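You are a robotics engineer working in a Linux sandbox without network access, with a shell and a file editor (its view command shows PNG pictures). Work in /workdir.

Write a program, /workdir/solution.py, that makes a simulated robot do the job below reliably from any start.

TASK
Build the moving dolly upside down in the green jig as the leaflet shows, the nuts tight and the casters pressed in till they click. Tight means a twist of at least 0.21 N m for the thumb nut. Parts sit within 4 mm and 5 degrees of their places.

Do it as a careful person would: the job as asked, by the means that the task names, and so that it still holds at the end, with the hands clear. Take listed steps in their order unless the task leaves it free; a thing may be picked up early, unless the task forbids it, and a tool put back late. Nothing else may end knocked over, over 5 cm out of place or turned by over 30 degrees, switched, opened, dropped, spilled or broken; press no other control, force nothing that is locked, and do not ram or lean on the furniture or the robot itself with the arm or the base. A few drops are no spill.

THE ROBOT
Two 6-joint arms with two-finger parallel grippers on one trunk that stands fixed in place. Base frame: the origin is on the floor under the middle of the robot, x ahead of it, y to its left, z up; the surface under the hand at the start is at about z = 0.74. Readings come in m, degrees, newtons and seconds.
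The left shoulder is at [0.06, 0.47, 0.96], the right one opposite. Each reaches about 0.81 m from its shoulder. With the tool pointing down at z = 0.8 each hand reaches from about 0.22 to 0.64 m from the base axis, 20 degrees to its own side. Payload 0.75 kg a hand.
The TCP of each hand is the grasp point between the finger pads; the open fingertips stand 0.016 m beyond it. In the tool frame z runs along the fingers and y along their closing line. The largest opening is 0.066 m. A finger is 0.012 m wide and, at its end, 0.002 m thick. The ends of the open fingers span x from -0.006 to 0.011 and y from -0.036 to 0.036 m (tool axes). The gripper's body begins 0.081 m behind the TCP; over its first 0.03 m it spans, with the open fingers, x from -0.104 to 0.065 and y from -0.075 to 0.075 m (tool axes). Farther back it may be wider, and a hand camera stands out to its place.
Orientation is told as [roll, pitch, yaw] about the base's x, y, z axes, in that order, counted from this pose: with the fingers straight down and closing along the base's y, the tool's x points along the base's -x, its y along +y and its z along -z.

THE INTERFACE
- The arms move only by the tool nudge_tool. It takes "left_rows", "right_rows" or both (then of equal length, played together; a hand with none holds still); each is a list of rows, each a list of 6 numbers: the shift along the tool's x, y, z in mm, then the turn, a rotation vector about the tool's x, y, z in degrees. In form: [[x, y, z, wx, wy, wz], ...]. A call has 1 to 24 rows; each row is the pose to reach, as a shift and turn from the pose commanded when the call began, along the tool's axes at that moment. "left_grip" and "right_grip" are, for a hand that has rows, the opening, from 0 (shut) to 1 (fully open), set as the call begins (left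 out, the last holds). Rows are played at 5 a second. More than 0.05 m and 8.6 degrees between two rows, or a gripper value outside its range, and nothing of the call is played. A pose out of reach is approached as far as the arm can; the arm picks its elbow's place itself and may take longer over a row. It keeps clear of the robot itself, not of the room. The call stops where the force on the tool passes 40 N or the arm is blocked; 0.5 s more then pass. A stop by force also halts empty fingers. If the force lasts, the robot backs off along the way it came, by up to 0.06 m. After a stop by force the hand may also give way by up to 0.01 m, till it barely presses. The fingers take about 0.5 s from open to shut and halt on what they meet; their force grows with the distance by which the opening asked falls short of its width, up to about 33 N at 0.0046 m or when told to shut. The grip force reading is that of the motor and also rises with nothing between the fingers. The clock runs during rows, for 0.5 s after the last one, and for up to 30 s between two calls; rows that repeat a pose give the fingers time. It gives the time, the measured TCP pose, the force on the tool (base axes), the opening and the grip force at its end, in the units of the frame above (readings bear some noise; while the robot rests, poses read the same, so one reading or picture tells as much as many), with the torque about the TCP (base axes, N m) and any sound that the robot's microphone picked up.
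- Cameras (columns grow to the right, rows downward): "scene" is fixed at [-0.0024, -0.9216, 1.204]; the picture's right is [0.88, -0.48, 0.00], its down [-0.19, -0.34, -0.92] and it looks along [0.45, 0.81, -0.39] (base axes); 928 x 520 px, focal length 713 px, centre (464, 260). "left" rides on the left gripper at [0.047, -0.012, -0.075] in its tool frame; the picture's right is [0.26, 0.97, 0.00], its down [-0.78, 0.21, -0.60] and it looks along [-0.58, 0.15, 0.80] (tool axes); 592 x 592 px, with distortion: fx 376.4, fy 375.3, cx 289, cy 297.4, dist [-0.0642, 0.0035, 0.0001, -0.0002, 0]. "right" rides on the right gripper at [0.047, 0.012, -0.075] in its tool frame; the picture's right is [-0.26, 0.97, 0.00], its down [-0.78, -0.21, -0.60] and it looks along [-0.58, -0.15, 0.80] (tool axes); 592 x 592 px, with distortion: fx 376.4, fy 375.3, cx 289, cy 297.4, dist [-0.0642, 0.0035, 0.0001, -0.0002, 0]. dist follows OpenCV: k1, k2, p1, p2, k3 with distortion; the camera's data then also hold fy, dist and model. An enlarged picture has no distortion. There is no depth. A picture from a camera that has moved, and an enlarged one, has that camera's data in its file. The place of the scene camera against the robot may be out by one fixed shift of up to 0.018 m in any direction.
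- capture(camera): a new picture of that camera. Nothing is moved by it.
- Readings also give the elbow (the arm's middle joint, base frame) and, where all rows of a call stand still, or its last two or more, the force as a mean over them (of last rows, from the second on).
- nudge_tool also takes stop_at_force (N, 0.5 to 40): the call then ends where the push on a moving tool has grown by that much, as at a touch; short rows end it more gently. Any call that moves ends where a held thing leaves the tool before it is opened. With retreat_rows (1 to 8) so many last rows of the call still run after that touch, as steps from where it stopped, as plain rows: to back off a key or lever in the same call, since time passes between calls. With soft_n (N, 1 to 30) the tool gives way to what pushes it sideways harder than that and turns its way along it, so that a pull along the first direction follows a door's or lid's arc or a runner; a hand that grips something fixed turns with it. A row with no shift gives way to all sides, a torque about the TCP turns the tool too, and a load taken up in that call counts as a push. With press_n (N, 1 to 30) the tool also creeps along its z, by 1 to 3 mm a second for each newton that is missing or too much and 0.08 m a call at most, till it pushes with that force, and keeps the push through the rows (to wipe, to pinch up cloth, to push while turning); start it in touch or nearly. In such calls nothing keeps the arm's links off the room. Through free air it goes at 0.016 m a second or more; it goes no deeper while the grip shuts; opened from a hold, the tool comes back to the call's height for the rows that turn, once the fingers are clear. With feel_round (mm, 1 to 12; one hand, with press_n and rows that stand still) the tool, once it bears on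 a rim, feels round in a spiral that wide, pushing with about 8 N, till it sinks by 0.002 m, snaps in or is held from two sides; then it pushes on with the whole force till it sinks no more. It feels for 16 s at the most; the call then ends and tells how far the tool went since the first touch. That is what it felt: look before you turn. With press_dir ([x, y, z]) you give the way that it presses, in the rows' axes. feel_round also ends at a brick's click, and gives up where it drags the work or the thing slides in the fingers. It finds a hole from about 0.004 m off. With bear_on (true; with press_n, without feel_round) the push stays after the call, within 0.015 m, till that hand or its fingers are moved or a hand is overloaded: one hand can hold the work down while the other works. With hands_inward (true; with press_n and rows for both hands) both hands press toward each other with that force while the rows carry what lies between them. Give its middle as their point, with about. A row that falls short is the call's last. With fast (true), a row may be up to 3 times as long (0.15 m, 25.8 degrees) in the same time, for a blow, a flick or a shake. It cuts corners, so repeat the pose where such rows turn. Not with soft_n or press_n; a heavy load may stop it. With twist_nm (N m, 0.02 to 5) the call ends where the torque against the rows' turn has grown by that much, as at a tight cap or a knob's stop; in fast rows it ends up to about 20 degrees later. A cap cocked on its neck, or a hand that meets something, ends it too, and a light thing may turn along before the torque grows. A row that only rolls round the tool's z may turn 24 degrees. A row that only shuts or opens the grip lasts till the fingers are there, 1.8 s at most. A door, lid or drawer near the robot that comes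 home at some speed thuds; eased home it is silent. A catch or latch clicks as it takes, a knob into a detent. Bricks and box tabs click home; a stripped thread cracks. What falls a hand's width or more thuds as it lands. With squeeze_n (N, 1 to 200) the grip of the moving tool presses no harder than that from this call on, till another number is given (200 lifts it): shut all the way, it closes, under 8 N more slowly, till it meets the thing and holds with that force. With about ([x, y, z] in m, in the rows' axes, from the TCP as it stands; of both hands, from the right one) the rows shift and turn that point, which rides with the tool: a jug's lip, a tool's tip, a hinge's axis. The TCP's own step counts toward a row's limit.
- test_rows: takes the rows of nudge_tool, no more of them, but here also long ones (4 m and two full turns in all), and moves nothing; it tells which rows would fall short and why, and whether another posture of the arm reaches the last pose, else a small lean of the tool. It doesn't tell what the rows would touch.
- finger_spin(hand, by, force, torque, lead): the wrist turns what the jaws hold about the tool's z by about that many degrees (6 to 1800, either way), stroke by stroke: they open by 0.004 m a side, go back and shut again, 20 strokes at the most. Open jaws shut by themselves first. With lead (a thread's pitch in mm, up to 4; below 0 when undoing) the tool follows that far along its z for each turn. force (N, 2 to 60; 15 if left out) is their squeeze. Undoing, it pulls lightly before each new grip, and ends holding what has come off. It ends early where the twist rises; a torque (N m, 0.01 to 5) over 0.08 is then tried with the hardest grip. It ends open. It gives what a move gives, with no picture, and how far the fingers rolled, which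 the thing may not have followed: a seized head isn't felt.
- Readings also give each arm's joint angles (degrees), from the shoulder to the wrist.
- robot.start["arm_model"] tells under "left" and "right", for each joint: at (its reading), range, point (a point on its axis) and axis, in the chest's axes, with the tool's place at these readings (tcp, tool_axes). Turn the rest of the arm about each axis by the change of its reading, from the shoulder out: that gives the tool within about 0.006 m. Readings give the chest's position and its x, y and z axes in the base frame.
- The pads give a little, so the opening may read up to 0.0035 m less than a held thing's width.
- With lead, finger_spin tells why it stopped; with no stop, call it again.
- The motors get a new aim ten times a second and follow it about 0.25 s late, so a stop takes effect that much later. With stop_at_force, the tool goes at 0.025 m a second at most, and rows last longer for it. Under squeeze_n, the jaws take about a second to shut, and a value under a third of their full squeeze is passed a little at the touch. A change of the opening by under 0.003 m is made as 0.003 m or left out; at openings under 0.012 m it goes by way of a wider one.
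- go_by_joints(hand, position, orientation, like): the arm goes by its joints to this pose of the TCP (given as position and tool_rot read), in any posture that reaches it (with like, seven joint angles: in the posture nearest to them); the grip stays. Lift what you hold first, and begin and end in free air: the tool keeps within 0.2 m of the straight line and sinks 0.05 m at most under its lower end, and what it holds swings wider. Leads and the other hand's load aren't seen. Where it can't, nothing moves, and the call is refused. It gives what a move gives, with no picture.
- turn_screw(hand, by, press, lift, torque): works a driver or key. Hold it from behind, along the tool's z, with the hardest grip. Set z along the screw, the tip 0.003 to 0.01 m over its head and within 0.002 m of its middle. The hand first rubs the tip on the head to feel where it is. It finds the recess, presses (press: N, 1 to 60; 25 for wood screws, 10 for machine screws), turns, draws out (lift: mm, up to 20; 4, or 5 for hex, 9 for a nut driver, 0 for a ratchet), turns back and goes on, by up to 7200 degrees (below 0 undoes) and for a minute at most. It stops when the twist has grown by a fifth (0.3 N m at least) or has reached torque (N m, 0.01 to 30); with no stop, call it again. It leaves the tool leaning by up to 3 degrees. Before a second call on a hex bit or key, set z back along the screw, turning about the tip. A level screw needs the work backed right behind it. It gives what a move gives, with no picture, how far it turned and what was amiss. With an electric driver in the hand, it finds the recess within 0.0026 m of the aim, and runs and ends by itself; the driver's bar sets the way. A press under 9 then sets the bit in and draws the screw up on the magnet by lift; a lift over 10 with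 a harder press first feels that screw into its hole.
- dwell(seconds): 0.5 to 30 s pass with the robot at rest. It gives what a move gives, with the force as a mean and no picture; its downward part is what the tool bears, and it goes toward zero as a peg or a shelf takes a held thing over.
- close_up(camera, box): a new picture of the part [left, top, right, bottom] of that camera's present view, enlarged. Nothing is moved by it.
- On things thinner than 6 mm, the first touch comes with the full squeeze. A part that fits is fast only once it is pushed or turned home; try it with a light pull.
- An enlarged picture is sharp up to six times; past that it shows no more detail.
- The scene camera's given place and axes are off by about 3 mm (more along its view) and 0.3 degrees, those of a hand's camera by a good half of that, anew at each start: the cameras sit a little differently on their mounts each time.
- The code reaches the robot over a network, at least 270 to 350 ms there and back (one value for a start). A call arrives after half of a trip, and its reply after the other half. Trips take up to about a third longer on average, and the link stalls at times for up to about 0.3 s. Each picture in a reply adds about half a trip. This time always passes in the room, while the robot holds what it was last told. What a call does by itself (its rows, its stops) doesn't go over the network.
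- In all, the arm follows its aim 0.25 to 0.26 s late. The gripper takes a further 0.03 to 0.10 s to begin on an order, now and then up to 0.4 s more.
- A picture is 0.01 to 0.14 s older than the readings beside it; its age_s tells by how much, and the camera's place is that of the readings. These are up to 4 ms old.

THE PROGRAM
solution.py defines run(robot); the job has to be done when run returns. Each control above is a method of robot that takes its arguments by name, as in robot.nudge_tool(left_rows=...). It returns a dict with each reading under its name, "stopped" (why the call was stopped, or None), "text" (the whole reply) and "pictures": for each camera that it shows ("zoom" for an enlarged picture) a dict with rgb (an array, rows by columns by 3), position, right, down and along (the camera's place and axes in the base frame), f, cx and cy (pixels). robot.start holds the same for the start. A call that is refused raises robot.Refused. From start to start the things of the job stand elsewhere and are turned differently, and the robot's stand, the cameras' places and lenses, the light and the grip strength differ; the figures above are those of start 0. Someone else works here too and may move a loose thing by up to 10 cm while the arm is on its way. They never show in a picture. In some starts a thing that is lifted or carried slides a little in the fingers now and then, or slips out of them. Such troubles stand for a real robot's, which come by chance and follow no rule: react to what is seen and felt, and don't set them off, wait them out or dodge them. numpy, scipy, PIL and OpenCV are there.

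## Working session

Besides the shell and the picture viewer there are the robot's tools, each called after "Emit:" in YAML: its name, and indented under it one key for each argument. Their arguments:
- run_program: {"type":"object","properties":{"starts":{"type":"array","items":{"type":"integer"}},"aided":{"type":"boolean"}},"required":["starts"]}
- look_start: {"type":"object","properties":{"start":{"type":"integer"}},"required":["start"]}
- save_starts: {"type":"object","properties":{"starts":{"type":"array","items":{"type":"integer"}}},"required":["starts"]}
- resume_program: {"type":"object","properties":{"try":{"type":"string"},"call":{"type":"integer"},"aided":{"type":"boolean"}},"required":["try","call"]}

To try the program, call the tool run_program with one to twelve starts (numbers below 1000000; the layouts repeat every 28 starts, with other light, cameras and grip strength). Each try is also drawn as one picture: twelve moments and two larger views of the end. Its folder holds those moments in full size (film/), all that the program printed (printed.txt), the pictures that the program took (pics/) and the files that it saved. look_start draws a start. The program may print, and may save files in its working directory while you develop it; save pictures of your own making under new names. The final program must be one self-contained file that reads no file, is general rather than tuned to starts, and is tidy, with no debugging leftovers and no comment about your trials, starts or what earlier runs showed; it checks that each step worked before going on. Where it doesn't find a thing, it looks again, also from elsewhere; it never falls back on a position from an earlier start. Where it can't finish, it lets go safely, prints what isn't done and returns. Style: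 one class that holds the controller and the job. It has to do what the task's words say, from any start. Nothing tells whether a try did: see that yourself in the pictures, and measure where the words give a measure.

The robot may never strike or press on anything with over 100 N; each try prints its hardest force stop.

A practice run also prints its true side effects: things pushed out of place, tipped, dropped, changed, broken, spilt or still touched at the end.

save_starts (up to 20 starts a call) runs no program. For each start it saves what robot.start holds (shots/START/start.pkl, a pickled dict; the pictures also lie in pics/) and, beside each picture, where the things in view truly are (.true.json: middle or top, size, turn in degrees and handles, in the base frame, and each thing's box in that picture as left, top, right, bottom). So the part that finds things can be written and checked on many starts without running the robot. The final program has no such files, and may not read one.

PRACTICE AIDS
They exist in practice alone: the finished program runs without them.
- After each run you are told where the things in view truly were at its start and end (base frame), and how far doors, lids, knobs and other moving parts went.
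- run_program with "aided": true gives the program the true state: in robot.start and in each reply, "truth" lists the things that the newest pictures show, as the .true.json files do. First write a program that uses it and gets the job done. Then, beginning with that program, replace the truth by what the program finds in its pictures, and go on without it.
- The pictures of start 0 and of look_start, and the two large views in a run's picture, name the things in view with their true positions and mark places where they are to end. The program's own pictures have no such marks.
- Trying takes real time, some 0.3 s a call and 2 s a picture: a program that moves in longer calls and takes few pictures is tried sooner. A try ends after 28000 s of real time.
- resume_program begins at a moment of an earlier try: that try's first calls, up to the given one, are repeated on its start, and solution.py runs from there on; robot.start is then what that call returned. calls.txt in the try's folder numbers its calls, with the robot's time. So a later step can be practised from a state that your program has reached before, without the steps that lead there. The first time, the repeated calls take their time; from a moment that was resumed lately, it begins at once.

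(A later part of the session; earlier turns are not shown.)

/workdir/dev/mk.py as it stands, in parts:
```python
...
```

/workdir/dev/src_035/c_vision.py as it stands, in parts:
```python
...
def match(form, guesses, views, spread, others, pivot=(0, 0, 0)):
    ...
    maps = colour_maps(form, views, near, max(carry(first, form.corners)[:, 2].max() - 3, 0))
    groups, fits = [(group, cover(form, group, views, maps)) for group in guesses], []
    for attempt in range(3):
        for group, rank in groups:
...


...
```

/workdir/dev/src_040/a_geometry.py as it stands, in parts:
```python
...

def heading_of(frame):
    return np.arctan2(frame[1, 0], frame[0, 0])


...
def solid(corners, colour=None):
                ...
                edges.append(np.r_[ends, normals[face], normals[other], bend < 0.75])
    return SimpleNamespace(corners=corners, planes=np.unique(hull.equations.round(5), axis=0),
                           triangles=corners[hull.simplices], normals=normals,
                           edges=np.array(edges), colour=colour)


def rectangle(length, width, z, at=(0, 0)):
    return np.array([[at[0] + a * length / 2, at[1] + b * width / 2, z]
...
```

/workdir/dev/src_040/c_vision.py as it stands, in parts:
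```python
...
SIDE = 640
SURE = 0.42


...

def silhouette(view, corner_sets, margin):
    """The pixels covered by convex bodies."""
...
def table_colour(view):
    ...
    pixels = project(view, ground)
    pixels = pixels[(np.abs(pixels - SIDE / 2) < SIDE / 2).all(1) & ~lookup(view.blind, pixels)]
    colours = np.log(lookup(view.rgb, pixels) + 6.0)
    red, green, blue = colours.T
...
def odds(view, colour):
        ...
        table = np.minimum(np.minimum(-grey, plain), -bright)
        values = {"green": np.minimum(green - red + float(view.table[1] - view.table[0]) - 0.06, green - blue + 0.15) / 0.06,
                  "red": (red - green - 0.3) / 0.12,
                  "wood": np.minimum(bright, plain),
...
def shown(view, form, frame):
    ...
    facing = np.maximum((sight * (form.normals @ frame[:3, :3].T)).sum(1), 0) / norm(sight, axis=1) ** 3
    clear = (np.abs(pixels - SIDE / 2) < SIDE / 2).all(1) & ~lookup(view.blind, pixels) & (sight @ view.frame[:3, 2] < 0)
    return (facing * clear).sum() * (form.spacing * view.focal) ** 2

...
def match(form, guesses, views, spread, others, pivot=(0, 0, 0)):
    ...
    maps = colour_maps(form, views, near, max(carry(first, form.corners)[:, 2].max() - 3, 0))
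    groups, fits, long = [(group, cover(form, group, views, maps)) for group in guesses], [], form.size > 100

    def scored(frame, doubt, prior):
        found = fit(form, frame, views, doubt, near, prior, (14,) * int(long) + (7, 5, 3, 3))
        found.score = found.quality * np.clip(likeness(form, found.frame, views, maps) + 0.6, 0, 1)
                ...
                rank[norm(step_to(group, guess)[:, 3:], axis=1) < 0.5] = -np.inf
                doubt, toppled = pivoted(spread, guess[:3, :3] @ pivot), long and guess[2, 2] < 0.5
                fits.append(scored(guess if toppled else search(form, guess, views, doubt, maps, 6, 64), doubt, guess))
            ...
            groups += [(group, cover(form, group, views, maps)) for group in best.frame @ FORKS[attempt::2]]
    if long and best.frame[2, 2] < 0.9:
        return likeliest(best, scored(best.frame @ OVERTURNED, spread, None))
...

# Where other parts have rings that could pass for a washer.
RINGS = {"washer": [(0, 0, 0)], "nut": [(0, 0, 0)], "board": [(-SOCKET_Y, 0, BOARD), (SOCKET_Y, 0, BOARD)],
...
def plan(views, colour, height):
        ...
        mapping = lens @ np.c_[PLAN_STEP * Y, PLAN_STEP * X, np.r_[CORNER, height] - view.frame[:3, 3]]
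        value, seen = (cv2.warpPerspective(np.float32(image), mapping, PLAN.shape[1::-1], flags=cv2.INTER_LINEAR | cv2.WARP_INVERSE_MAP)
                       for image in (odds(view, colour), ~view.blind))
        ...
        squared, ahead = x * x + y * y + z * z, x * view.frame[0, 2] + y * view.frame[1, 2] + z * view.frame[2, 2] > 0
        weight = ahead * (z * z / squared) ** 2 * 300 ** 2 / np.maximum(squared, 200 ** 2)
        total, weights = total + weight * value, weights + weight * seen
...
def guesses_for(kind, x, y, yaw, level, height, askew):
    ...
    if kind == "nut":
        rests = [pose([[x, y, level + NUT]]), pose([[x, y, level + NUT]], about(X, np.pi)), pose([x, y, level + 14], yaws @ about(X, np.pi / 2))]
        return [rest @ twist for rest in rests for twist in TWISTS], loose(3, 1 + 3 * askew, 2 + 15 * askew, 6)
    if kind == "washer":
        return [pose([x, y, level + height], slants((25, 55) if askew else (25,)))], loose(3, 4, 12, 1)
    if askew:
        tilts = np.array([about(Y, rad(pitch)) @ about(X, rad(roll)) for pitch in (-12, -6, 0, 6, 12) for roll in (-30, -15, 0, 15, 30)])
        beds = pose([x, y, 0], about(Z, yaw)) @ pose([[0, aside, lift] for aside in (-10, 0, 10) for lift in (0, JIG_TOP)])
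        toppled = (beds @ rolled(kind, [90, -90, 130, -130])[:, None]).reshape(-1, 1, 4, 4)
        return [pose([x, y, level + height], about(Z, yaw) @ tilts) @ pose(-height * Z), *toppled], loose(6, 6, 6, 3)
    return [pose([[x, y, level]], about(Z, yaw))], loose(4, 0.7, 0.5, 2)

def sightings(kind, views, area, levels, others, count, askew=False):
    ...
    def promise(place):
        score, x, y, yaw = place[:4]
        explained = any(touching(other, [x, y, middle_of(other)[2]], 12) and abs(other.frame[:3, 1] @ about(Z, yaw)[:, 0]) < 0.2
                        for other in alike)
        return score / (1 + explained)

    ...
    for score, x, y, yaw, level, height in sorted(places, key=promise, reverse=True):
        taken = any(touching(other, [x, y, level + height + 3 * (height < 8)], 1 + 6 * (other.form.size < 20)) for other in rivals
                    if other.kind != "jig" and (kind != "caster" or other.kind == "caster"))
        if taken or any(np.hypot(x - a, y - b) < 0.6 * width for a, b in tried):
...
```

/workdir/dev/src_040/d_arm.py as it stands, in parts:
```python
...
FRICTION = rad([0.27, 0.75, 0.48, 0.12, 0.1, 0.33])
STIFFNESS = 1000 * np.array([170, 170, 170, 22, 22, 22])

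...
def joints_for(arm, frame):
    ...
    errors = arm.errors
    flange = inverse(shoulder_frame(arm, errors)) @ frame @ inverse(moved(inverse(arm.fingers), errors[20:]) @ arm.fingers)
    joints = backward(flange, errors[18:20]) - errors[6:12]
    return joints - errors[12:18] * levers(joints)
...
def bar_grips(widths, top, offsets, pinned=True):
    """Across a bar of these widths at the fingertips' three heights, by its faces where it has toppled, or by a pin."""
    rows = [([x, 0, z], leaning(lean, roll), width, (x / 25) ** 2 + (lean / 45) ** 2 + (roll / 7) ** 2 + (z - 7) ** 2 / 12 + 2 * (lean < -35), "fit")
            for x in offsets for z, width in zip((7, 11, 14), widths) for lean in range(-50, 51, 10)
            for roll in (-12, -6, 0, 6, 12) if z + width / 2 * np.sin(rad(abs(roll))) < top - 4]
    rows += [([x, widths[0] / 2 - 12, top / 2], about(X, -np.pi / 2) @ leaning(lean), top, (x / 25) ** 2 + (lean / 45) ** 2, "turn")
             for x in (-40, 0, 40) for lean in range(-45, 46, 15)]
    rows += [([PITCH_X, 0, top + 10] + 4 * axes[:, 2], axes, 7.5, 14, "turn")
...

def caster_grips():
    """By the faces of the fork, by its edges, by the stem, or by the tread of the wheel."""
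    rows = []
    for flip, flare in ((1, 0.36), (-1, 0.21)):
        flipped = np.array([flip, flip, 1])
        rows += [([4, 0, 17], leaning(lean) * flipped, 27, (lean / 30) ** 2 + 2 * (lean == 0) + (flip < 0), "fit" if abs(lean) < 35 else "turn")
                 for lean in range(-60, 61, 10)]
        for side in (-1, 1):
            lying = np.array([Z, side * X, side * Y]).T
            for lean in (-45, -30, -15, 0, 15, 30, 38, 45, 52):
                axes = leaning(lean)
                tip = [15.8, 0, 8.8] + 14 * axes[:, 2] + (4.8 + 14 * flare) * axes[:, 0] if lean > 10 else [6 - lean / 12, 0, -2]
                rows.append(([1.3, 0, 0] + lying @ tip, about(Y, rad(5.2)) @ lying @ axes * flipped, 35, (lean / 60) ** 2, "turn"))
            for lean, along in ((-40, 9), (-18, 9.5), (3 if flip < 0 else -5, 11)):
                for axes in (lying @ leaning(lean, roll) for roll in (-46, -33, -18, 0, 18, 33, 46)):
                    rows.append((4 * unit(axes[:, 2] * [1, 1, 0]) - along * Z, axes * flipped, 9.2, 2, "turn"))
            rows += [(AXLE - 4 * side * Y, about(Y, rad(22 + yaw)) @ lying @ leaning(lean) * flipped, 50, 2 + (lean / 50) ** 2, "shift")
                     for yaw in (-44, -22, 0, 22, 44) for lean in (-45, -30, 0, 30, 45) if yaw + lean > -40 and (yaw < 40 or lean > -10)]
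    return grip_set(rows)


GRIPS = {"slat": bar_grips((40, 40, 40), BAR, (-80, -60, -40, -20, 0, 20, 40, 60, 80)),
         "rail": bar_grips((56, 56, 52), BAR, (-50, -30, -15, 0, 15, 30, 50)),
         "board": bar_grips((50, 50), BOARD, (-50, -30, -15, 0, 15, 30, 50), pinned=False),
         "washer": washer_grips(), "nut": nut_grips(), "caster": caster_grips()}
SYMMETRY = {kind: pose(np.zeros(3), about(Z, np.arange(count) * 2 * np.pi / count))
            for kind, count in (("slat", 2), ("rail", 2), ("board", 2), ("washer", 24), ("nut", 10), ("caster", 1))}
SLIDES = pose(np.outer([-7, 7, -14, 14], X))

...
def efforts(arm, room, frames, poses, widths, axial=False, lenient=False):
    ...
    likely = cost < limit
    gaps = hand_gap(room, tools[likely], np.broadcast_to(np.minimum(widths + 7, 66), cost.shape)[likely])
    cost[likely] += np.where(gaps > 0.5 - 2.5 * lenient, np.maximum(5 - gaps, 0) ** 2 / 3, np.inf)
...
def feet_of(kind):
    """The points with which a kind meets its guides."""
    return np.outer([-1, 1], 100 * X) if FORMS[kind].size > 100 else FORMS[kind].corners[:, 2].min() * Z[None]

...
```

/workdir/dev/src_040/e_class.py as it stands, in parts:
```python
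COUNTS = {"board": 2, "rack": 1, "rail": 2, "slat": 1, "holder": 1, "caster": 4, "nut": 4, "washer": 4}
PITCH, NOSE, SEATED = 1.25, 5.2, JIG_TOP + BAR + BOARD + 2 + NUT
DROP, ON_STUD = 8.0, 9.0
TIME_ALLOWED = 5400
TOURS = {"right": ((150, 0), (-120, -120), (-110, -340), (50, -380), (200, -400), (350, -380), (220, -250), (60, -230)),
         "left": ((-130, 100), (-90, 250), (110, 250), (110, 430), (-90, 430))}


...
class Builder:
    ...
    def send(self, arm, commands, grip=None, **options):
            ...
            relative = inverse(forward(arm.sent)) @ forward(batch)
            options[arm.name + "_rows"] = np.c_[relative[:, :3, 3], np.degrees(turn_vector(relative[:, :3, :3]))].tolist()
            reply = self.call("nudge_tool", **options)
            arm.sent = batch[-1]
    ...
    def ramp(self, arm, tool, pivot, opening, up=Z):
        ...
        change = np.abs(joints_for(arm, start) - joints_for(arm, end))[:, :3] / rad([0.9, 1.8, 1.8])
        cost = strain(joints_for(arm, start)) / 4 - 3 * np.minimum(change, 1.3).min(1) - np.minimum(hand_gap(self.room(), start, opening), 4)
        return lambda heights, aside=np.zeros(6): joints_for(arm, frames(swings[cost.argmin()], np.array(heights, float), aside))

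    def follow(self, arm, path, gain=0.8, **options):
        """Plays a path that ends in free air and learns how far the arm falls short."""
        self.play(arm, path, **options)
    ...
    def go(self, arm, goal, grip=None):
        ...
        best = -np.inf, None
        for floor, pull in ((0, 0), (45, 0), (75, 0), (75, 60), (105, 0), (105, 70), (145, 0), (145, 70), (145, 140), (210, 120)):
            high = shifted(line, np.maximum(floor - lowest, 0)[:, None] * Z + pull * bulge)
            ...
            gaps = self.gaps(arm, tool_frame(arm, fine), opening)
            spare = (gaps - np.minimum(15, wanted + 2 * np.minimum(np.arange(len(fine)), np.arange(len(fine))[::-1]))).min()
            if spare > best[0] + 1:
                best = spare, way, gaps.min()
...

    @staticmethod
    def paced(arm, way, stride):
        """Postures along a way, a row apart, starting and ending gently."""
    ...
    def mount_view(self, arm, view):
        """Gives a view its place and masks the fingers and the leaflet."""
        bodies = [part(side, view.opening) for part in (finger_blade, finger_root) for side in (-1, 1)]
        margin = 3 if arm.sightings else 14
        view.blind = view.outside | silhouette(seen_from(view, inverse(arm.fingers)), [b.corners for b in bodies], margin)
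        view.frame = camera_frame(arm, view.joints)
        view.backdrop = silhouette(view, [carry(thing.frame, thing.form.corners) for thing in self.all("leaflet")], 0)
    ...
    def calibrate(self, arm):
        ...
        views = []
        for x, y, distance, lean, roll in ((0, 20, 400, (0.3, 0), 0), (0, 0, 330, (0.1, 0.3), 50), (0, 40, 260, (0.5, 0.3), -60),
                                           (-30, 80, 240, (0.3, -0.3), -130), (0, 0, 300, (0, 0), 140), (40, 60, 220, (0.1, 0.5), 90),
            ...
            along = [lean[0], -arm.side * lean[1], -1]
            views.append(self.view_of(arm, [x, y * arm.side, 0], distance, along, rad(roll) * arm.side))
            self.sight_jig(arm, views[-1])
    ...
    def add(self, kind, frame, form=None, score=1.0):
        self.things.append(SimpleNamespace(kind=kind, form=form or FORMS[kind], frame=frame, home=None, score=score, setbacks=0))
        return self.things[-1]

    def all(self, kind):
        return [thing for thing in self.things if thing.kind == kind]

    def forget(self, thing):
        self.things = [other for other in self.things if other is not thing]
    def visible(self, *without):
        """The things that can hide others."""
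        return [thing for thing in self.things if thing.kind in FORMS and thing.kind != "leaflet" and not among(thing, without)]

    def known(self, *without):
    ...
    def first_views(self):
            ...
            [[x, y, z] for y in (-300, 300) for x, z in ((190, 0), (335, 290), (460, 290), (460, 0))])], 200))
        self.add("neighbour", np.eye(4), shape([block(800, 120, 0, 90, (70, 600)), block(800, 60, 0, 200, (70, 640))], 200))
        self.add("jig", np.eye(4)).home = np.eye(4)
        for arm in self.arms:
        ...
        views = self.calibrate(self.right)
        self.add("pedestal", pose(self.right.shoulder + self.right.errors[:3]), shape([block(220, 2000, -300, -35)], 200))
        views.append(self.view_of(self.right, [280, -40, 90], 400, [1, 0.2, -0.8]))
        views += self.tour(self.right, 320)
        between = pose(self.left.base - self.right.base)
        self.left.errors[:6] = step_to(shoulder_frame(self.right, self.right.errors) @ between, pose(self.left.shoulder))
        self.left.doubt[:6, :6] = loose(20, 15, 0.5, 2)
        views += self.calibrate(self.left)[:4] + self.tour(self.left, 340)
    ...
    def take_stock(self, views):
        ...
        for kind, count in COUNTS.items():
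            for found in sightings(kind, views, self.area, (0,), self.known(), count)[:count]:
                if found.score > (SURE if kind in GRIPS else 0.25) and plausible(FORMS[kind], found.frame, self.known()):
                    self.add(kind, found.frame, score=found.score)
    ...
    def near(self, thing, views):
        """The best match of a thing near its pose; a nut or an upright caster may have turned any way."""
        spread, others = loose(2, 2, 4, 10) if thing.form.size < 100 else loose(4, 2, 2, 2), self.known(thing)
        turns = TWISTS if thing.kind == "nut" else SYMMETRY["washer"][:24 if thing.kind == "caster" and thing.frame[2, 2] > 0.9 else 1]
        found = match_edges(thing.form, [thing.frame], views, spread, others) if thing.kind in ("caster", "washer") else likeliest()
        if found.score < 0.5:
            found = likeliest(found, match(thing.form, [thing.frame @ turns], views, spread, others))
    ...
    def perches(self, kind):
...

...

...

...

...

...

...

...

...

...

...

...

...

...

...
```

```bash
cd /workdir/dev; python3 t8.py >/dev/null 2>&1; (cd ..; python3 dev/t8.py 039_start26 039_start45 > /tmp/stock_old.txt 2>&1); cat > e1.py <<'E'
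from ed import Ed
import re
a=Ed('a_geometry.py')
a.rep('''    return SimpleNamespace(
        bodies=bodies, edges=edges, points=np.vstack(points), normals=np.vstack(normals),
        colours=np.array(colours), spacing=spacing, corners=corners, size=norm(corners, axis=1).max(),
        edge_colours=np.concatenate([[str(part.colour)] * len(part.edges) for part in parts]),
        hull=wire(edges[edges[:, 12] > 0], spacing))
''','''    size = norm(corners, axis=1).max()
    return SimpleNamespace(bodies=bodies, edges=edges, points=np.vstack(points), normals=np.vstack(normals),
                           colours=np.array(colours), spacing=spacing, corners=corners, size=size, long=size > 100,
                           hull=wire(edges[edges[:, 12] > 0], spacing))
''')
a.rep('''def heading_of(''','''def varied(frames, changes):
    """Each of some frames with each of some changes in its own axes."""
    return (frames[:, None] @ changes).reshape(-1, 4, 4)


def heading_of(''').save()

c=Ed('c_vision.py')
c.rep('''SURE = 0.42
''','''# How well a shape must fit to count as found, and to count as still there.
SURE, SEEN = 0.42, 0.35
''')
c.rep('''        values = {"green": np.minimum(green - red + float(view.table[1] - view.table[0]) - 0.06, green - blue + 0.15) / 0.06,
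''','''        cast = float(view.table[1] - view.table[0])
        values = {"green": np.minimum(green - red + cast - 0.06, green - blue + 0.15) / 0.06,
''')
c.rep('''    clear = (np.abs(pixels - SIDE / 2) < SIDE / 2).all(1) & ~lookup(view.blind, pixels) & (sight @ view.frame[:3, 2] < 0)
''','''    clear = in_clear(view, pixels) & (sight @ view.frame[:3, 2] < 0)
''')
c.rep('''    pixels = pixels[(np.abs(pixels - SIDE / 2) < SIDE / 2).all(1) & ~lookup(view.blind, pixels)]
    colours = np.log(lookup(view.rgb, pixels) + 6.0)''','''    colours = np.log(lookup(view.rgb, pixels[in_clear(view, pixels)]) + 6.0)''')
c.rep('''def silhouette(''','''def in_clear(view, pixels):
    """Which pixels lie in the picture and off the fingers."""
    return (np.abs(pixels - SIDE / 2) < SIDE / 2).all(1) & ~lookup(view.blind, pixels)


def silhouette(''')
c.between('''        value, seen = (cv2.warpPerspective(''','''        weight = ahead *''','''        flags = cv2.INTER_LINEAR | cv2.WARP_INVERSE_MAP
        value, seen = (cv2.warpPerspective(np.float32(image), mapping, PLAN.shape[1::-1], flags=flags)
                       for image in (odds(view, colour), ~view.blind))
        eye, along = view.frame[:3, 3], view.frame[:3, 2]
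        x, y, z = np.float32(PLAN[:, :1, 0] - eye[0]), np.float32(PLAN[:1, :, 1] - eye[1]), float(height - eye[2])
        squared, ahead = x * x + y * y + z * z, x * along[0] + y * along[1] + z * along[2] > 0
''')
c.rep('''        rests = [pose([[x, y, level + NUT]]), pose([[x, y, level + NUT]], about(X, np.pi)), pose([x, y, level + 14], yaws @ about(X, np.pi / 2))]
''','''        rests = [pose([[x, y, level + NUT]]), pose([[x, y, level + NUT]], about(X, np.pi)),
                 pose([x, y, level + 14], yaws @ about(X, np.pi / 2))]
''')
c.rep('''        tilts = np.array([about(Y, rad(pitch)) @ about(X, rad(roll)) for pitch in (-12, -6, 0, 6, 12) for roll in (-30, -15, 0, 15, 30)])
        beds = pose([x, y, 0], about(Z, yaw)) @ pose([[0, aside, lift] for aside in (-10, 0, 10) for lift in (0, JIG_TOP)])
''','''        tilts = np.array([about(Y, rad(pitch)) @ about(X, rad(roll))
                          for pitch in (-12, -6, 0, 6, 12) for roll in (-30, -15, 0, 15, 30)])
        shifts = pose([[0, aside, lift] for aside in (-10, 0, 10) for lift in (0, JIG_TOP)])
        beds = pose([x, y, 0], about(Z, yaw)) @ shifts
''')
c.rep('''        explained = any(touching(other, [x, y, middle_of(other)[2]], 12) and abs(other.frame[:3, 1] @ about(Z, yaw)[:, 0]) < 0.2
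                        for other in alike)
''','''        explained = any(touching(other, [x, y, middle_of(other)[2]], 12)
                        and abs(other.frame[:3, 1] @ about(Z, yaw)[:, 0]) < 0.2 for other in alike)
''')
c.rep('''        taken = any(touching(other, [x, y, level + height + 3 * (height < 8)], 1 + 6 * (other.form.size < 20)) for other in rivals
''','''        top = [x, y, level + height + 3 * (height < 8)]
        taken = any(touching(other, top, 1 + 6 * (other.form.size < 20)) for other in rivals
''')
c.rep('''    groups, fits, long = [(group, cover(form, group, views, maps)) for group in guesses], [], form.size > 100
''','''    groups, fits = [(group, cover(form, group, views, maps)) for group in guesses], []
''').rep('int(long)','int(form.long)').rep('), long and guess','), form.long and guess').rep('    if long and','    if form.long and',2)
c.s=c.s.replace('form.size > 100','form.long').replace('form.size < 100','not form.long'); c.save()

d=Ed('d_arm.py')
d.rep('''STIFFNESS =''','''WIDE = 66
STIFFNESS =''').rep('widths + 7, 66)','widths + 7, WIDE)')
d.rep('''    flange = inverse(shoulder_frame(arm, errors)) @ frame @ inverse(moved(inverse(arm.fingers), errors[20:]) @ arm.fingers)
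''','''    bend = moved(inverse(arm.fingers), errors[20:]) @ arm.fingers
    flange = inverse(shoulder_frame(arm, errors)) @ frame @ inverse(bend)
''')
d.rep('''width, (x / 25) ** 2 + (lean / 45) ** 2 + (roll / 7) ** 2 + (z - 7)''','''width,
             (x / 25) ** 2 + (lean / 45) ** 2 + (roll / 7) ** 2 + (z - 7)''')
d.rep('''leaning(lean), top, (x / 25) ** 2''','''leaning(lean), top,
              (x / 25) ** 2''')
d.between('''def caster_grips():''','''GRIPS = {''','''def caster_grips():
    """By the faces of the fork, by its edges, by the stem, or by the tread of the wheel."""
    rows = []
    for flip, flare in ((1, 0.36), (-1, 0.21)):
        flipped = np.array([flip, flip, 1])
        rows += [([4, 0, 17], leaning(lean) * flipped, 27, (lean / 30) ** 2 + 2 * (lean == 0) + (flip < 0),
                  "fit" if abs(lean) < 35 else "turn") for lean in range(-60, 61, 10)]
        for side in (-1, 1):
            lying = np.array([Z, side * X, side * Y]).T
            for lean in (-45, -30, -15, 0, 15, 30, 38, 45, 52):
                axes = leaning(lean)
                past_corner = [15.8, 0, 8.8] + 14 * axes[:, 2] + (4.8 + 14 * flare) * axes[:, 0]
                tip = [1.3, 0, 0] + lying @ (past_corner if lean > 10 else [6 - lean / 12, 0, -2])
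                rows.append((tip, about(Y, rad(5.2)) @ lying @ axes * flipped, 35, (lean / 60) ** 2, "turn"))
            for lean, along in ((-40, 9), (-18, 9.5), (3 if flip < 0 else -5, 11)):
                for axes in (lying @ leaning(lean, roll) for roll in (-46, -33, -18, 0, 18, 33, 46)):
                    rows.append((4 * unit(axes[:, 2] * [1, 1, 0]) - along * Z, axes * flipped, 9.2, 2, "turn"))
            rows += [(AXLE - 4 * side * Y, about(Y, rad(22 + yaw)) @ lying @ leaning(lean) * flipped, 50,
                      2 + (lean / 50) ** 2, "shift")
                     for yaw in (-44, -22, 0, 22, 44) for lean in (-45, -30, 0, 30, 45)
                     if yaw + lean > -40 and (yaw < 40 or lean > -10)]
    return grip_set(rows)


''')
d.s=d.s.replace('form.size > 100','form.long').replace('FORMS[kind].size > 100','FORMS[kind].long'); d.save()

e=Ed('e_class.py')
e.s=e.s.replace('thing.form.size > 100 > other.form.size','thing.form.long and not other.form.long').replace('form.size > 100','form.long')
e.rep('''DROP, ON_STUD = 8.0, 9.0
''','''# How far a caster drops into a hole, how near a stud a nut must be on it, and the opening round a nut.
DROP, ON_STUD, ROUND_NUT = 8.0, 9.0, 42
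''')
e.rep('''PITCH, NOSE, SEATED =''','''# The thread's pitch, how far a nut slides on before the thread begins, and where its middle ends.
PITCH, NOSE, SEATED =''')
e.rep('''TOURS = {"right": ((150, 0), (-120, -120), (-110, -340), (50, -380), (200, -400), (350, -380), (220, -250), (60, -230)),
         "left": ((-130, 100), (-90, 250), (110, 250), (110, 430), (-90, 430))}
''','''# The places each camera looks at to cover its side of the table.
TOURS = {"right": ((150, 0), (-120, -120), (-110, -340), (50, -380), (200, -400), (350, -380), (220, -250), (60, -230)),
         "left": ((-130, 100), (-90, 250), (110, 250), (110, 430), (-90, 430))}
# Views of the jig for the left arm, mirrored for the right: place, distance, lean and roll.
JIG_VIEWS = ((0, 20, 400, (0.3, 0), 0), (0, 0, 330, (0.1, -0.3), 50), (0, 40, 260, (0.5, -0.3), -60),
             (-30, 80, 240, (0.3, 0.3), -130), (0, 0, 300, (0, 0), 140), (40, 60, 220, (0.1, -0.5), 90),
             (-40, 60, 230, (0.7, -0.7), 0), (0, -60, 260, (-0.2, -0.6), -100))
# Ever wider detours: the height the hand keeps above, and how far it draws in towards the shoulder.
DETOURS = ((0, 0), (45, 0), (75, 0), (75, 60), (105, 0), (105, 70), (145, 0), (145, 70), (145, 140), (210, 120))
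''')
e.between('''        for x, y, distance, lean, roll in ((0, 20''','''            views.append(self.view_of(arm, [x, y * arm.side''','''        for x, y, distance, lean, roll in JIG_VIEWS:
            along = [lean[0], arm.side * lean[1], -1]
''')
e.rep("in ((0, 0), (45, 0), (75, 0), (75, 60), (105, 0), (105, 70), (145, 0), (145, 70), (145, 140), (210, 120)):","in DETOURS:")
e.rep('''            options[arm.name + "_rows"] = np.c_[relative[:, :3, 3], np.degrees(turn_vector(relative[:, :3, :3]))].tolist()
''','''            turns = np.degrees(turn_vector(relative[:, :3, :3]))
            options[arm.name + "_rows"] = np.c_[relative[:, :3, 3], turns].tolist()
''')
e.between('''        cost = strain(joints_for(arm, start)) / 4 -''','''    def follow(''','''        room = np.minimum(hand_gap(self.room(), start, opening), 4)
        best = swings[np.argmin(strain(joints_for(arm, start)) / 4 - 3 * np.minimum(change, 1.3).min(1) - room)]
        return lambda heights, aside=np.zeros(6): joints_for(arm, frames(best, np.array(heights, float), aside))

''')
e.rep('''        """Plays a path that ends in free air and learns how far the arm falls short."""''','''        """Plays a path that ends in free air and learns how far the arm falls short; if far, it starts afresh."""''')
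e.rep('''            spare = (gaps - np.minimum(15, wanted + 2 * np.minimum(np.arange(len(fine)), np.arange(len(fine))[::-1]))).min()
''','''            from_ends = np.minimum(np.arange(len(fine)), np.arange(len(fine))[::-1])
            spare = (gaps - np.minimum(15, wanted + 2 * from_ends)).min()
''')
e.rep('''        bodies = [part(side, view.opening) for part in (finger_blade, finger_root) for side in (-1, 1)]
        margin = 3 if arm.sightings else 14
        view.blind = view.outside | silhouette(seen_from(view, inverse(arm.fingers)), [b.corners for b in bodies], margin)
''','''        fingers = [part(side, view.opening).corners for part in (finger_blade, finger_root) for side in (-1, 1)]
        margin = 3 if arm.sightings else 14
        view.blind = view.outside | silhouette(seen_from(view, inverse(arm.fingers)), fingers, margin)
''')
e.rep('''        self.things.append(SimpleNamespace(kind=kind, form=form or FORMS[kind], frame=frame, home=None, score=score, setbacks=0))
        return self.things[-1]
''','''        thing = SimpleNamespace(kind=kind, form=form or FORMS[kind], frame=frame, home=None, score=score, setbacks=0)
        self.things.append(thing)
        return thing
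''')
e.rep('''        return [thing for thing in self.things if thing.kind in FORMS and thing.kind != "leaflet" and not among(thing, without)]
''','''        return [thing for thing in self.things
                if thing.kind in FORMS and thing.kind != "leaflet" and not among(thing, without)]
''')
e.rep('''        self.add("neighbour", np.eye(4), shape([block(800, 120, 0, 90, (70, 600)), block(800, 60, 0, 200, (70, 640))], 200))
''','''        far_end = [block(800, 120, 0, 90, (70, 600)), block(800, 60, 0, 200, (70, 640))]
        self.add("neighbour", np.eye(4), shape(far_end, 200))
''')
e.rep('''        self.add("pedestal", pose(self.right.shoulder + self.right.errors[:3]), shape([block(220, 2000, -300, -35)], 200))
''','''        shoulder = shoulder_frame(self.right, self.right.errors)
        self.add("pedestal", pose(shoulder[:3, 3]), shape([block(220, 2000, -300, -35)], 200))
''')
e.rep('''        between = pose(self.left.base - self.right.base)
        self.left.errors[:6] = step_to(shoulder_frame(self.right, self.right.errors) @ between, pose(self.left.shoulder))
''','''        self.left.errors[:6] = step_to(shoulder @ pose(self.left.base - self.right.base), pose(self.left.shoulder))
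''')
e.rep('''            for found in sightings(kind, views, self.area, (0,), self.known(), count)[:count]:
                if found.score > (SURE if kind in GRIPS else 0.25) and plausible(''','''            enough = SURE if kind in GRIPS else 0.25
            for found in sightings(kind, views, self.area, (0,), self.known(), count)[:count]:
                if found.score > enough and plausible(''')
e.between('''        spread, others = loose(2, 2, 4, 10) if''','''        if found.score < 0.5:''','''        spread, others = loose(4, 2, 2, 2) if thing.form.long else loose(2, 2, 4, 10), self.known(thing)
        standing = thing.kind == "caster" and thing.frame[2, 2] > 0.9
        turns = TWISTS if thing.kind == "nut" else SPINS if standing else SPINS[:1]
        shiny = thing.kind in ("caster", "washer")
        found = match_edges(thing.form, [thing.frame], views, spread, others) if shiny else likeliest()
''')
e.s=e.s.replace('SYMMETRY["washer"]','SPINS')
e.rep('''        tilts = slants((25, 45, 65))
        return [pose(place + 6 * tilts[:, :, 2] * [1, 1, 0], tilts) if kind == "washer" else pose(place) @ TWISTS for place in places]
''','''        tilts = slants((25, 45, 65))
        hanging = pose(6 * tilts[:, :, 2] * [1, 1, 0], tilts) if kind == "washer" else TWISTS
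        return [pose(place) @ hanging for place in places]
''')
e.rep('''            if other is not lost and self.gap_between(lost, other) < 50 and best_views(views, other.form, other.frame, 1):
''','''            close = other is not lost and gap_between(lost, other) < 50
            if close and best_views(views, other.form, other.frame, 1):
''')
e.rep('''        distance, spread, radius = (((180, 15, 110), (240, 90, 220)), ((280, 40, 130), (320, 130, 260)))[int(thing.form.long)][ring]
''','''        rings = ((280, 40, 130), (320, 130, 260)) if thing.form.long else ((180, 15, 110), (240, 90, 220))
        distance, spread, radius = rings[ring]
''')
e.rep('''            best = likeliest(best, self.seek(thing.kind, views, self.area & (norm(PLAN - place[:2], axis=2) < radius), others))
''','''            area = self.area & (norm(PLAN - place[:2], axis=2) < radius)
            best = likeliest(best, self.seek(thing.kind, views, area, others))
''')
e.between('''    @staticmethod
    def gap_between(''','''    def loose_things''','')
e.s=e.s.replace('self.gap_between(','gap_between(')
e.rep('''        if known:
            return min(known, key=lambda thing: (thing.setbacks, thing.score < SURE, norm(thing.frame[:3, 3] - seat[:3, 3])))
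        return self.discover(kind)
''','''        known.sort(key=lambda thing: (thing.setbacks, thing.score < SURE, norm(thing.frame[:3, 3] - seat[:3, 3])))
        return known[0] if known else self.discover(kind)
''')
e.rep('''        count, own = len(grips.costs), np.tile(grips.costs, 2)
''','''        count, own, caster = len(grips.costs), np.tile(grips.costs, 2), thing.kind == "caster"
''').rep('''(frames[:, None] @ turns).reshape(-1, 4, 4), []''','''varied(frames, turns), []''')
e.rep('''grips.widths[mine], thing.kind == "caster", lenient))''','''grips.widths[mine], caster, lenient))''').rep('''[:None if thing.kind == "caster" else 60]''','''[:None if caster else 60]''')
e.rep('''            between = table(stops, few).min(1) + 1.5 * (stops[:, 2, 3:] > 33) if len(stops) else np.full((1, len(few)), np.inf)
''','''            raised = stops[:, 2, 3:] > 33
            between = table(stops, few).min(1) + 1.5 * raised if len(stops) else np.full((1, len(few)), np.inf)
''')
e.rep('''                if level is not None and (level < 1 or level > 30 and plausible(thing.form, shifted(frame, level * Z), others) == 1):
                    frames.append(shifted(frame, level * Z))
''','''                if level is not None:
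                    frame = shifted(frame, level * Z)
                    if level < 1 or level > 30 and plausible(thing.form, frame, others) == 1:
                        frames.append(frame)
''')
e.rep('''        return [spot(board.frame, [x, 0, BOARD]) for board in self.all("board") if board.home is not None for x in (-SOCKET_Y, SOCKET_Y)]
''','''        boards = [board for board in self.all("board") if board.home is not None]
        return [spot(board.frame, [x, 0, BOARD]) for board in boards for x in (-SOCKET_Y, SOCKET_Y)]
''')
e.rep('''(pose(np.reshape(self.mouths(), (-1, 1, 3)) + DROP * Z) @ SPINS).reshape(-1, 4, 4)''','''varied(pose(np.reshape(self.mouths(), (-1, 3)) + DROP * Z), SPINS)''')
e.rep('''        cost = np.abs(heights - low - 25) / 10 + strain(joints_for(arm, hovers)) / 3 + 3 * np.maximum(8 - self.gaps(arm, hovers, 66), 0)
        high = heights[cost.argmin()]
''','''        cramped = np.maximum(8 - self.gaps(arm, hovers, 66), 0)
        high = heights[np.argmin(np.abs(heights - low - 25) / 10 + strain(joints_for(arm, hovers)) / 3 + 3 * cramped)]
''')
e.rep('''        found = self.refit(thing, [self.look(arm)], loose(2, 1.5, 3, 3) if thing.kind == "caster" else loose(2, 0.5, 0.7, 2))
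        if found.quality < 0.42:
''','''        spread = loose(2, 1.5, 3, 3) if thing.kind == "caster" else loose(2, 0.5, 0.7, 2)
        found = self.refit(thing, [self.look(arm)], spread)
        if found.quality < SURE:
''')
e.rep('''        found = max(fits, key=lambda found: found.quality - 0.06 * norm(found.frame[:3, 2] - thing.frame[:3, 2]) + 0.02 * (found is fits[0]))
''','''        found = max(fits, key=merit)
''').rep('''        fits = [fitted(thing.frame)]
''','''        def merit(found):
            return found.quality - 0.06 * norm(found.frame[:3, 2] - thing.frame[:3, 2]) + 0.02 * (found is fits[0])

        fits = [fitted(thing.frame)]
''')
e.rep('''        frames = (goals[:, None] @ SYMMETRY[arm.held.kind]).reshape(-1, 4, 4)
        cost = self.awkwardness(arm, frames) + 0.05 * np.abs(joints_for(arm, frames @ inverse(arm.inside)) - self.joints(arm)).max(1)
''','''        frames = varied(goals, SYMMETRY[arm.held.kind])
        travel = np.abs(joints_for(arm, frames @ inverse(arm.inside)) - self.joints(arm)).max(1)
        cost = self.awkwardness(arm, frames) + 0.05 * travel
''')
e.rep('''(rests_of(bar.kind)[:, None] @ rolled(bar.kind, [45, -45])).reshape(-1, 4, 4)''','''varied(rests_of(bar.kind), rolled(bar.kind, [45, -45]))''')
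e.rep('''            with suppress(Stuck):
                return self.put(thing, places[(norm(places[:, :2, 3] - thing.frame[:2, 3], axis=1) > 70) & (places[:, 2, 3] < 33)])
''','''            away = (norm(places[:, :2, 3] - thing.frame[:2, 3], axis=1) > 70) & (places[:, 2, 3] < 33)
            with suppress(Stuck):
                return self.put(thing, places[away])
''')
e.between('''    def make_room(''','''    def free(''','''    def make_room(self, thing, seat):
        """Clears away what lies on a thing, at its seat or, for a bar, in the jig. Returns whether it did."""
        cleared, reach = False, thing.form.size + 160
        for other in self.loose_things():
            if other is not thing and any(touching(other, frame[:3, 3], reach) for frame in (thing.frame, seat)):
                room = relief([other])
                raised = np.maximum(carry(thing.frame, thing.form.points) + 3 * Z, [-np.inf, -np.inf, 1])
                on_it = clearance(room, raised).min() < 0 and middle_of(other)[2] > middle_of(thing)[2]
                at_seat = clearance(room, carry(seat, thing.form.points)).min() < 6
                in_jig = (np.abs(other.frame[:2, 3]) < JIG.corners[:, :2].max(0)).all()
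                if on_it or at_seat or in_jig and thing.form.long and not other.form.long:
                    cleared |= self.clear_away(other, thing)
        return cleared

''')
e.rep('''        others = [other for other in self.loose_things() if not among(other, (thing, *self.waiting)) and gap_between(thing, other) < 70]
''','''        others = [other for other in self.loose_things()
                  if not among(other, (thing, *self.waiting)) and gap_between(thing, other) < 70]
''')
e.rep('''        found = refine(joined(built), np.eye(4), [view], pivoted(loose(0.8, 0.5, 0.15, 0.2), point), near, reaches=(8, 4, 3))
''','''        spread = pivoted(loose(0.8, 0.5, 0.15, 0.2), point)
        found = refine(joined(built), np.eye(4), [view], spread, near, reaches=(8, 4, 3))
''')
e.rep('''"""Feels for guides whose mouth is some depth above a goal, until the held thing is in. Returns the goal as felt."""''','''"""Feels for guides that begin some depth above a goal until the held thing is in. Returns the goal as felt."""''')
e.rep('''            if thing.score < 0.35 or norm(arm.inside[:3, 2] - first[:3, 2]) > limit or self.awkwardness(arm, entry[None])[0] > 99:
''','''            swung = norm(arm.inside[:3, 2] - first[:3, 2]) > limit
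            if thing.score < 0.35 or swung or self.awkwardness(arm, entry[None])[0] > 99:
''')
e.rep('''                if sunk > 2.5 and norm(landed - aim[:2]) < 4 and thing.frame[2, 2] > (0.82 if thing.kind == "washer" else 0.97):
''','''                level = thing.frame[2, 2] > (0.82 if thing.kind == "washer" else 0.97)
                if sunk > 2.5 and norm(landed - aim[:2]) < 4 and level:
''')
e.rep('''(places[:, None] @ SYMMETRY[thing.kind]).reshape(-1, 4, 4)''','''varied(places, SYMMETRY[thing.kind])''')
e.rep('''        return thing.score > SURE and norm(miss[:2]) < 4 and abs(rise) < 3.5 + 3 * flat and norm(miss[3:]) < rad(5 + 10 * flat)
''','''        placed = norm(miss[:2]) < 4 and abs(rise) < 3.5 + 3 * flat and norm(miss[3:]) < rad(5 + 10 * flat)
        return placed and thing.score > SURE
''')
e.rep('''        holds = [(arm, inverse(pose(np.zeros(3), leaning(lean)) @ pose([-1.5 * bool(lean), 0, -12.5])), (lean / 10) ** 2)
                 for arm in self.arms for lean in range(-45, 46, 5)]
''','''        holds = [(arm, inverse(pose(axes=leaning(lean)) @ pose([-1.5 * bool(lean), 0, -12.5])), (lean / 10) ** 2)
                 for arm in self.arms for lean in range(-45, 46, 5)]
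''')
e.rep('''        for force in range(4, 37, 3):
            reply = self.play(arm, [posture + pushing(arm, posture, -force * Z, seen[:3, 3])])
''','''        per_newton = pushing(arm, posture, -Z, seen[:3, 3])
        for force in range(4, 37, 3):
            reply = self.play(arm, [posture + force * per_newton])
''').rep('''[posture + pushing(arm, posture, -share * force * Z, seen[:3, 3]) for share''','''[posture + share * force * per_newton for share''')
e.rep('''        steps = {"finding the parts": self.survey, "the rails and the slat": self.lay_bars, "the boards": self.lay_boards,
                 "the washers": self.lay_washers, "the nuts": self.screw_nuts, "the casters": self.press_casters}
''','''        steps = {"finding the parts": self.survey, "the rails and the slat": self.lay_bars,
                 "the boards": self.lay_boards, "the washers": self.lay_washers,
                 "the nuts": self.screw_nuts, "the casters": self.press_casters}
''')
e.s=re.sub(r'((?:quality|score) [<>]) 0\.35',r'\1 SEEN',e.s)
e.s=re.sub(r'(?<![\d.])66\b','WIDE',e.s); e.s=re.sub(r'(, )42\)',r'\1ROUND_NUT)',e.s)
e.save()
Ed('d_arm.py').rep('''SLIDES =''','''SPINS = SYMMETRY["washer"]
SLIDES =''').save()
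Ed('c_vision.py').rep('''# Where other parts have rings''','''def gap_between(thing, other):
    return min(-depth_in(a, carry(b.frame, b.form.hull)).max() for a, b in ((thing, other), (other, thing)))


# Where other parts have rings''').save()
E
PYTHONPATH=. python3 e1.py; python3 final.py /tmp/f.py; awk 'length>120 {print NR": "$0}' /tmp/f.py; cat /tmp/stock_old.txt
```

```text
2332 lines; 1 over 120
2169:         self.go(arm, joints_for(arm, pose(nut.frame[:3, 3] + 28 * Z, about(Z, headings[0])) @ inverse(inside)), ROUND_NUT)
26 boar 82,71 rack 65 rail 66,59 slat 64 hold 33 cast 65,60,58,46 nut 67,66,64,56 wash 78,76,74,73 cpu 36 rss 264
      seek caster 0.46 <92.6 -294.3 19.1 | 0.7 -2.1 -110.1>
45 boar 71,71 rack 68 rail 68,52 slat 68 hold 52 cast 68,66,64,41 nut 68,68,68,67 wash 78,78,77,77 cpu 34 rss 317
      seek caster 0.41 <-178.7 -309.3 14.8 | 92.3 -0.2 -28.4>
```

```bash
cd /workdir/dev; cat > e1.py <<'E'
from ed import Ed
Ed('e_class.py').rep('''        self.go(arm, joints_for(arm, pose(nut.frame[:3, 3] + 28 * Z, about(Z, headings[0])) @ inverse(inside)), ROUND_NUT)
        centre, height = self.nut_on(arm, nut, stud)
        way = self.ramp(arm, pose(centre, about(Z, headings[0])) @ inverse(inside), centre, ROUND_NUT)
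''','''        first = pose(axes=about(Z, headings[0])) @ inverse(inside)
        self.go(arm, joints_for(arm, shifted(first, nut.frame[:3, 3] + 28 * Z)), ROUND_NUT)
        centre, height = self.nut_on(arm, nut, stud)
        way = self.ramp(arm, shifted(first, centre), centre, ROUND_NUT)
''').save()
E
PYTHONPATH=. python3 e1.py; python3 final.py /tmp/f.py; python3 dry.py 138.7 > /tmp/dry_new_a.txt 2>&1 & (cd ..; python3 dev/t8.py 039_start26 039_start45 > /tmp/stock_new.txt 2>&1); wait; python3 dry.py 131.4 > /tmp/dry_new_b.txt 2>&1; for k in a b; do diff <(sed -E 's/ c[0-9]+//' /tmp/dry_old_$k.txt) <(sed -E 's/ c[0-9]+//' /tmp/dry_new_$k.txt) | head; done; cat /tmp/stock_new.txt; cat > names.py <<'E'
import ast,sys,builtins,symtable
src=open(sys.argv[1]).read(); top=symtable.symtable(src,'f','exec'); G={s.get_name() for s in top.get_symbols() if s.is_assigned() or s.is_imported() or s.is_namespace()}
def walk(t):
    for s in t.get_symbols():
        if s.is_global() and s.is_referenced() and s.get_name() not in G and not hasattr(builtins,s.get_name()): print('undefined',s.get_name(),t.get_name())
        if t.get_type()=='function' and s.is_local() and not s.is_referenced() and s.get_name() not in('_','self','.0') and not any(s.get_name() in [x.get_name() for x in c.get_symbols()] for c in t.get_children()): print('unused',s.get_name(),t.get_name())
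    for c in t.get_children(): walk(c)
walk(top)
import re
for g in G:
    if len(re.findall(r'\b'+g+r'\b',src))<2: print('unused global',g)
T=ast.parse(src); M={n.name for c in T.body if isinstance(c,ast.ClassDef) for n in c.body if isinstance(n,ast.FunctionDef)}
A={n.attr for n in ast.walk(T) if isinstance(n,ast.Attribute) and isinstance(n.value,ast.Name) and n.value.id=='self'}
S={n.attr for n in ast.walk(T) if isinstance(n,ast.Attribute) and isinstance(n.value,ast.Name) and n.value.id=='self' and isinstance(n.ctx,ast.Store)}
print('missing attrs',A-M-S,'unused methods',M-A)
E
python3 names.py /tmp/f.py
```

```text
2333 lines; 0 over 120
79c79
< Maximum res 202.836
---
> Maximum res 203.12
0a1,2
> /workdir/dev/job.py:1918: UserWarning: Gimbal lock detected. Setting third angle to zero since it is not possible to uniquely determine all angles.
>   self.note("fetch", thing.kind, arm.name, grip, width, ends[0])
78c80
< Maximum res 202.896
---
> Maximum res 203.112
26 boar 82,71 rack 65 rail 66,59 slat 64 hold 33 cast 65,60,58,46 nut 67,66,64,56 wash 78,76,74,73 cpu 38 rss 265
      seek caster 0.46 <92.6 -294.3 19.1 | 0.7 -2.1 -110.1>
45 boar 71,71 rack 68 rail 68,52 slat 68 hold 52 cast 68,66,64,41 nut 68,68,68,67 wash 78,78,77,77 cpu 34 rss 318
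      seek caster 0.41 <-178.7 -309.3 14.8 | 92.3 -0.2 -28.4>
unused value slopes
unused length rectangle
unused width rectangle
unused z rectangle
unused at rectangle
unused at lathe
unused sides lathe
unused top pins
unused tip pins
unused plate caster_shape
unused side finger_blade
unused opening finger_blade
unused form fit
unused others fit
unused views refine
unused spread refine
unused others refine
unused slack refine
unused wider refine
unused farther refine
unused above covered
unused above colour_maps
unused twins colour_maps
unused free colour_maps
unused form best_views
unused frame best_views
unused spread match_edges
unused near match_edges
unused form neighbours
unused frame neighbours
unused local depth_in
unused area sightings
unused colour sightings
unused length sightings
unused heights sightings
unused widths bar_grips
unused top bar_grips
unused pinned bar_grips
unused flipped nut_grips
unused without room
unused marks paced
unused kind all
unused thing forget
unused without visible
unused distance tour
unused hanging perches
unused height studs
unused studs studs
missing attrs set() unused methods {'build', '__init__'}
```

```bash
cd /workdir; python3 dev/mk.py; cmp solution.py dev/sol_full.py; cat solution.py; ls runs | tail -5; python3 dev/final.py /tmp/clean.py; wc /tmp/clean.py
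```

```text
import sys; sys.path.insert(0,'/workdir/dev')
from harness import *
def run(robot):
    b,resumed=Dev.open(robot)
    def marked(name):
        f=getattr(type(b),name)
        def g(s):
            if resumed and (name=='survey' or all(t.home is not None for t in s.all(dict(lay_bars='rail',lay_boards='board',lay_washers='washer',screw_nuts='nut',press_casters='caster')[name]))): return
            f(s); s.mark(name)
        setattr(type(b),name,g)
    for n in 'survey lay_bars lay_boards lay_washers screw_nuts press_casters'.split(): marked(n)
    try: b.build()
    except Timeout: print('dev timeout')
    except Exception: traceback.print_exc(file=b.f) if hasattr(b,'f') else traceback.print_exc(); print('exception')
    finally: b.dump()
039_start41
039_start44
039_start45
039_start46
040_start41
2333 lines; 0 over 120
  2332  15108 120913 /tmp/clean.py
```

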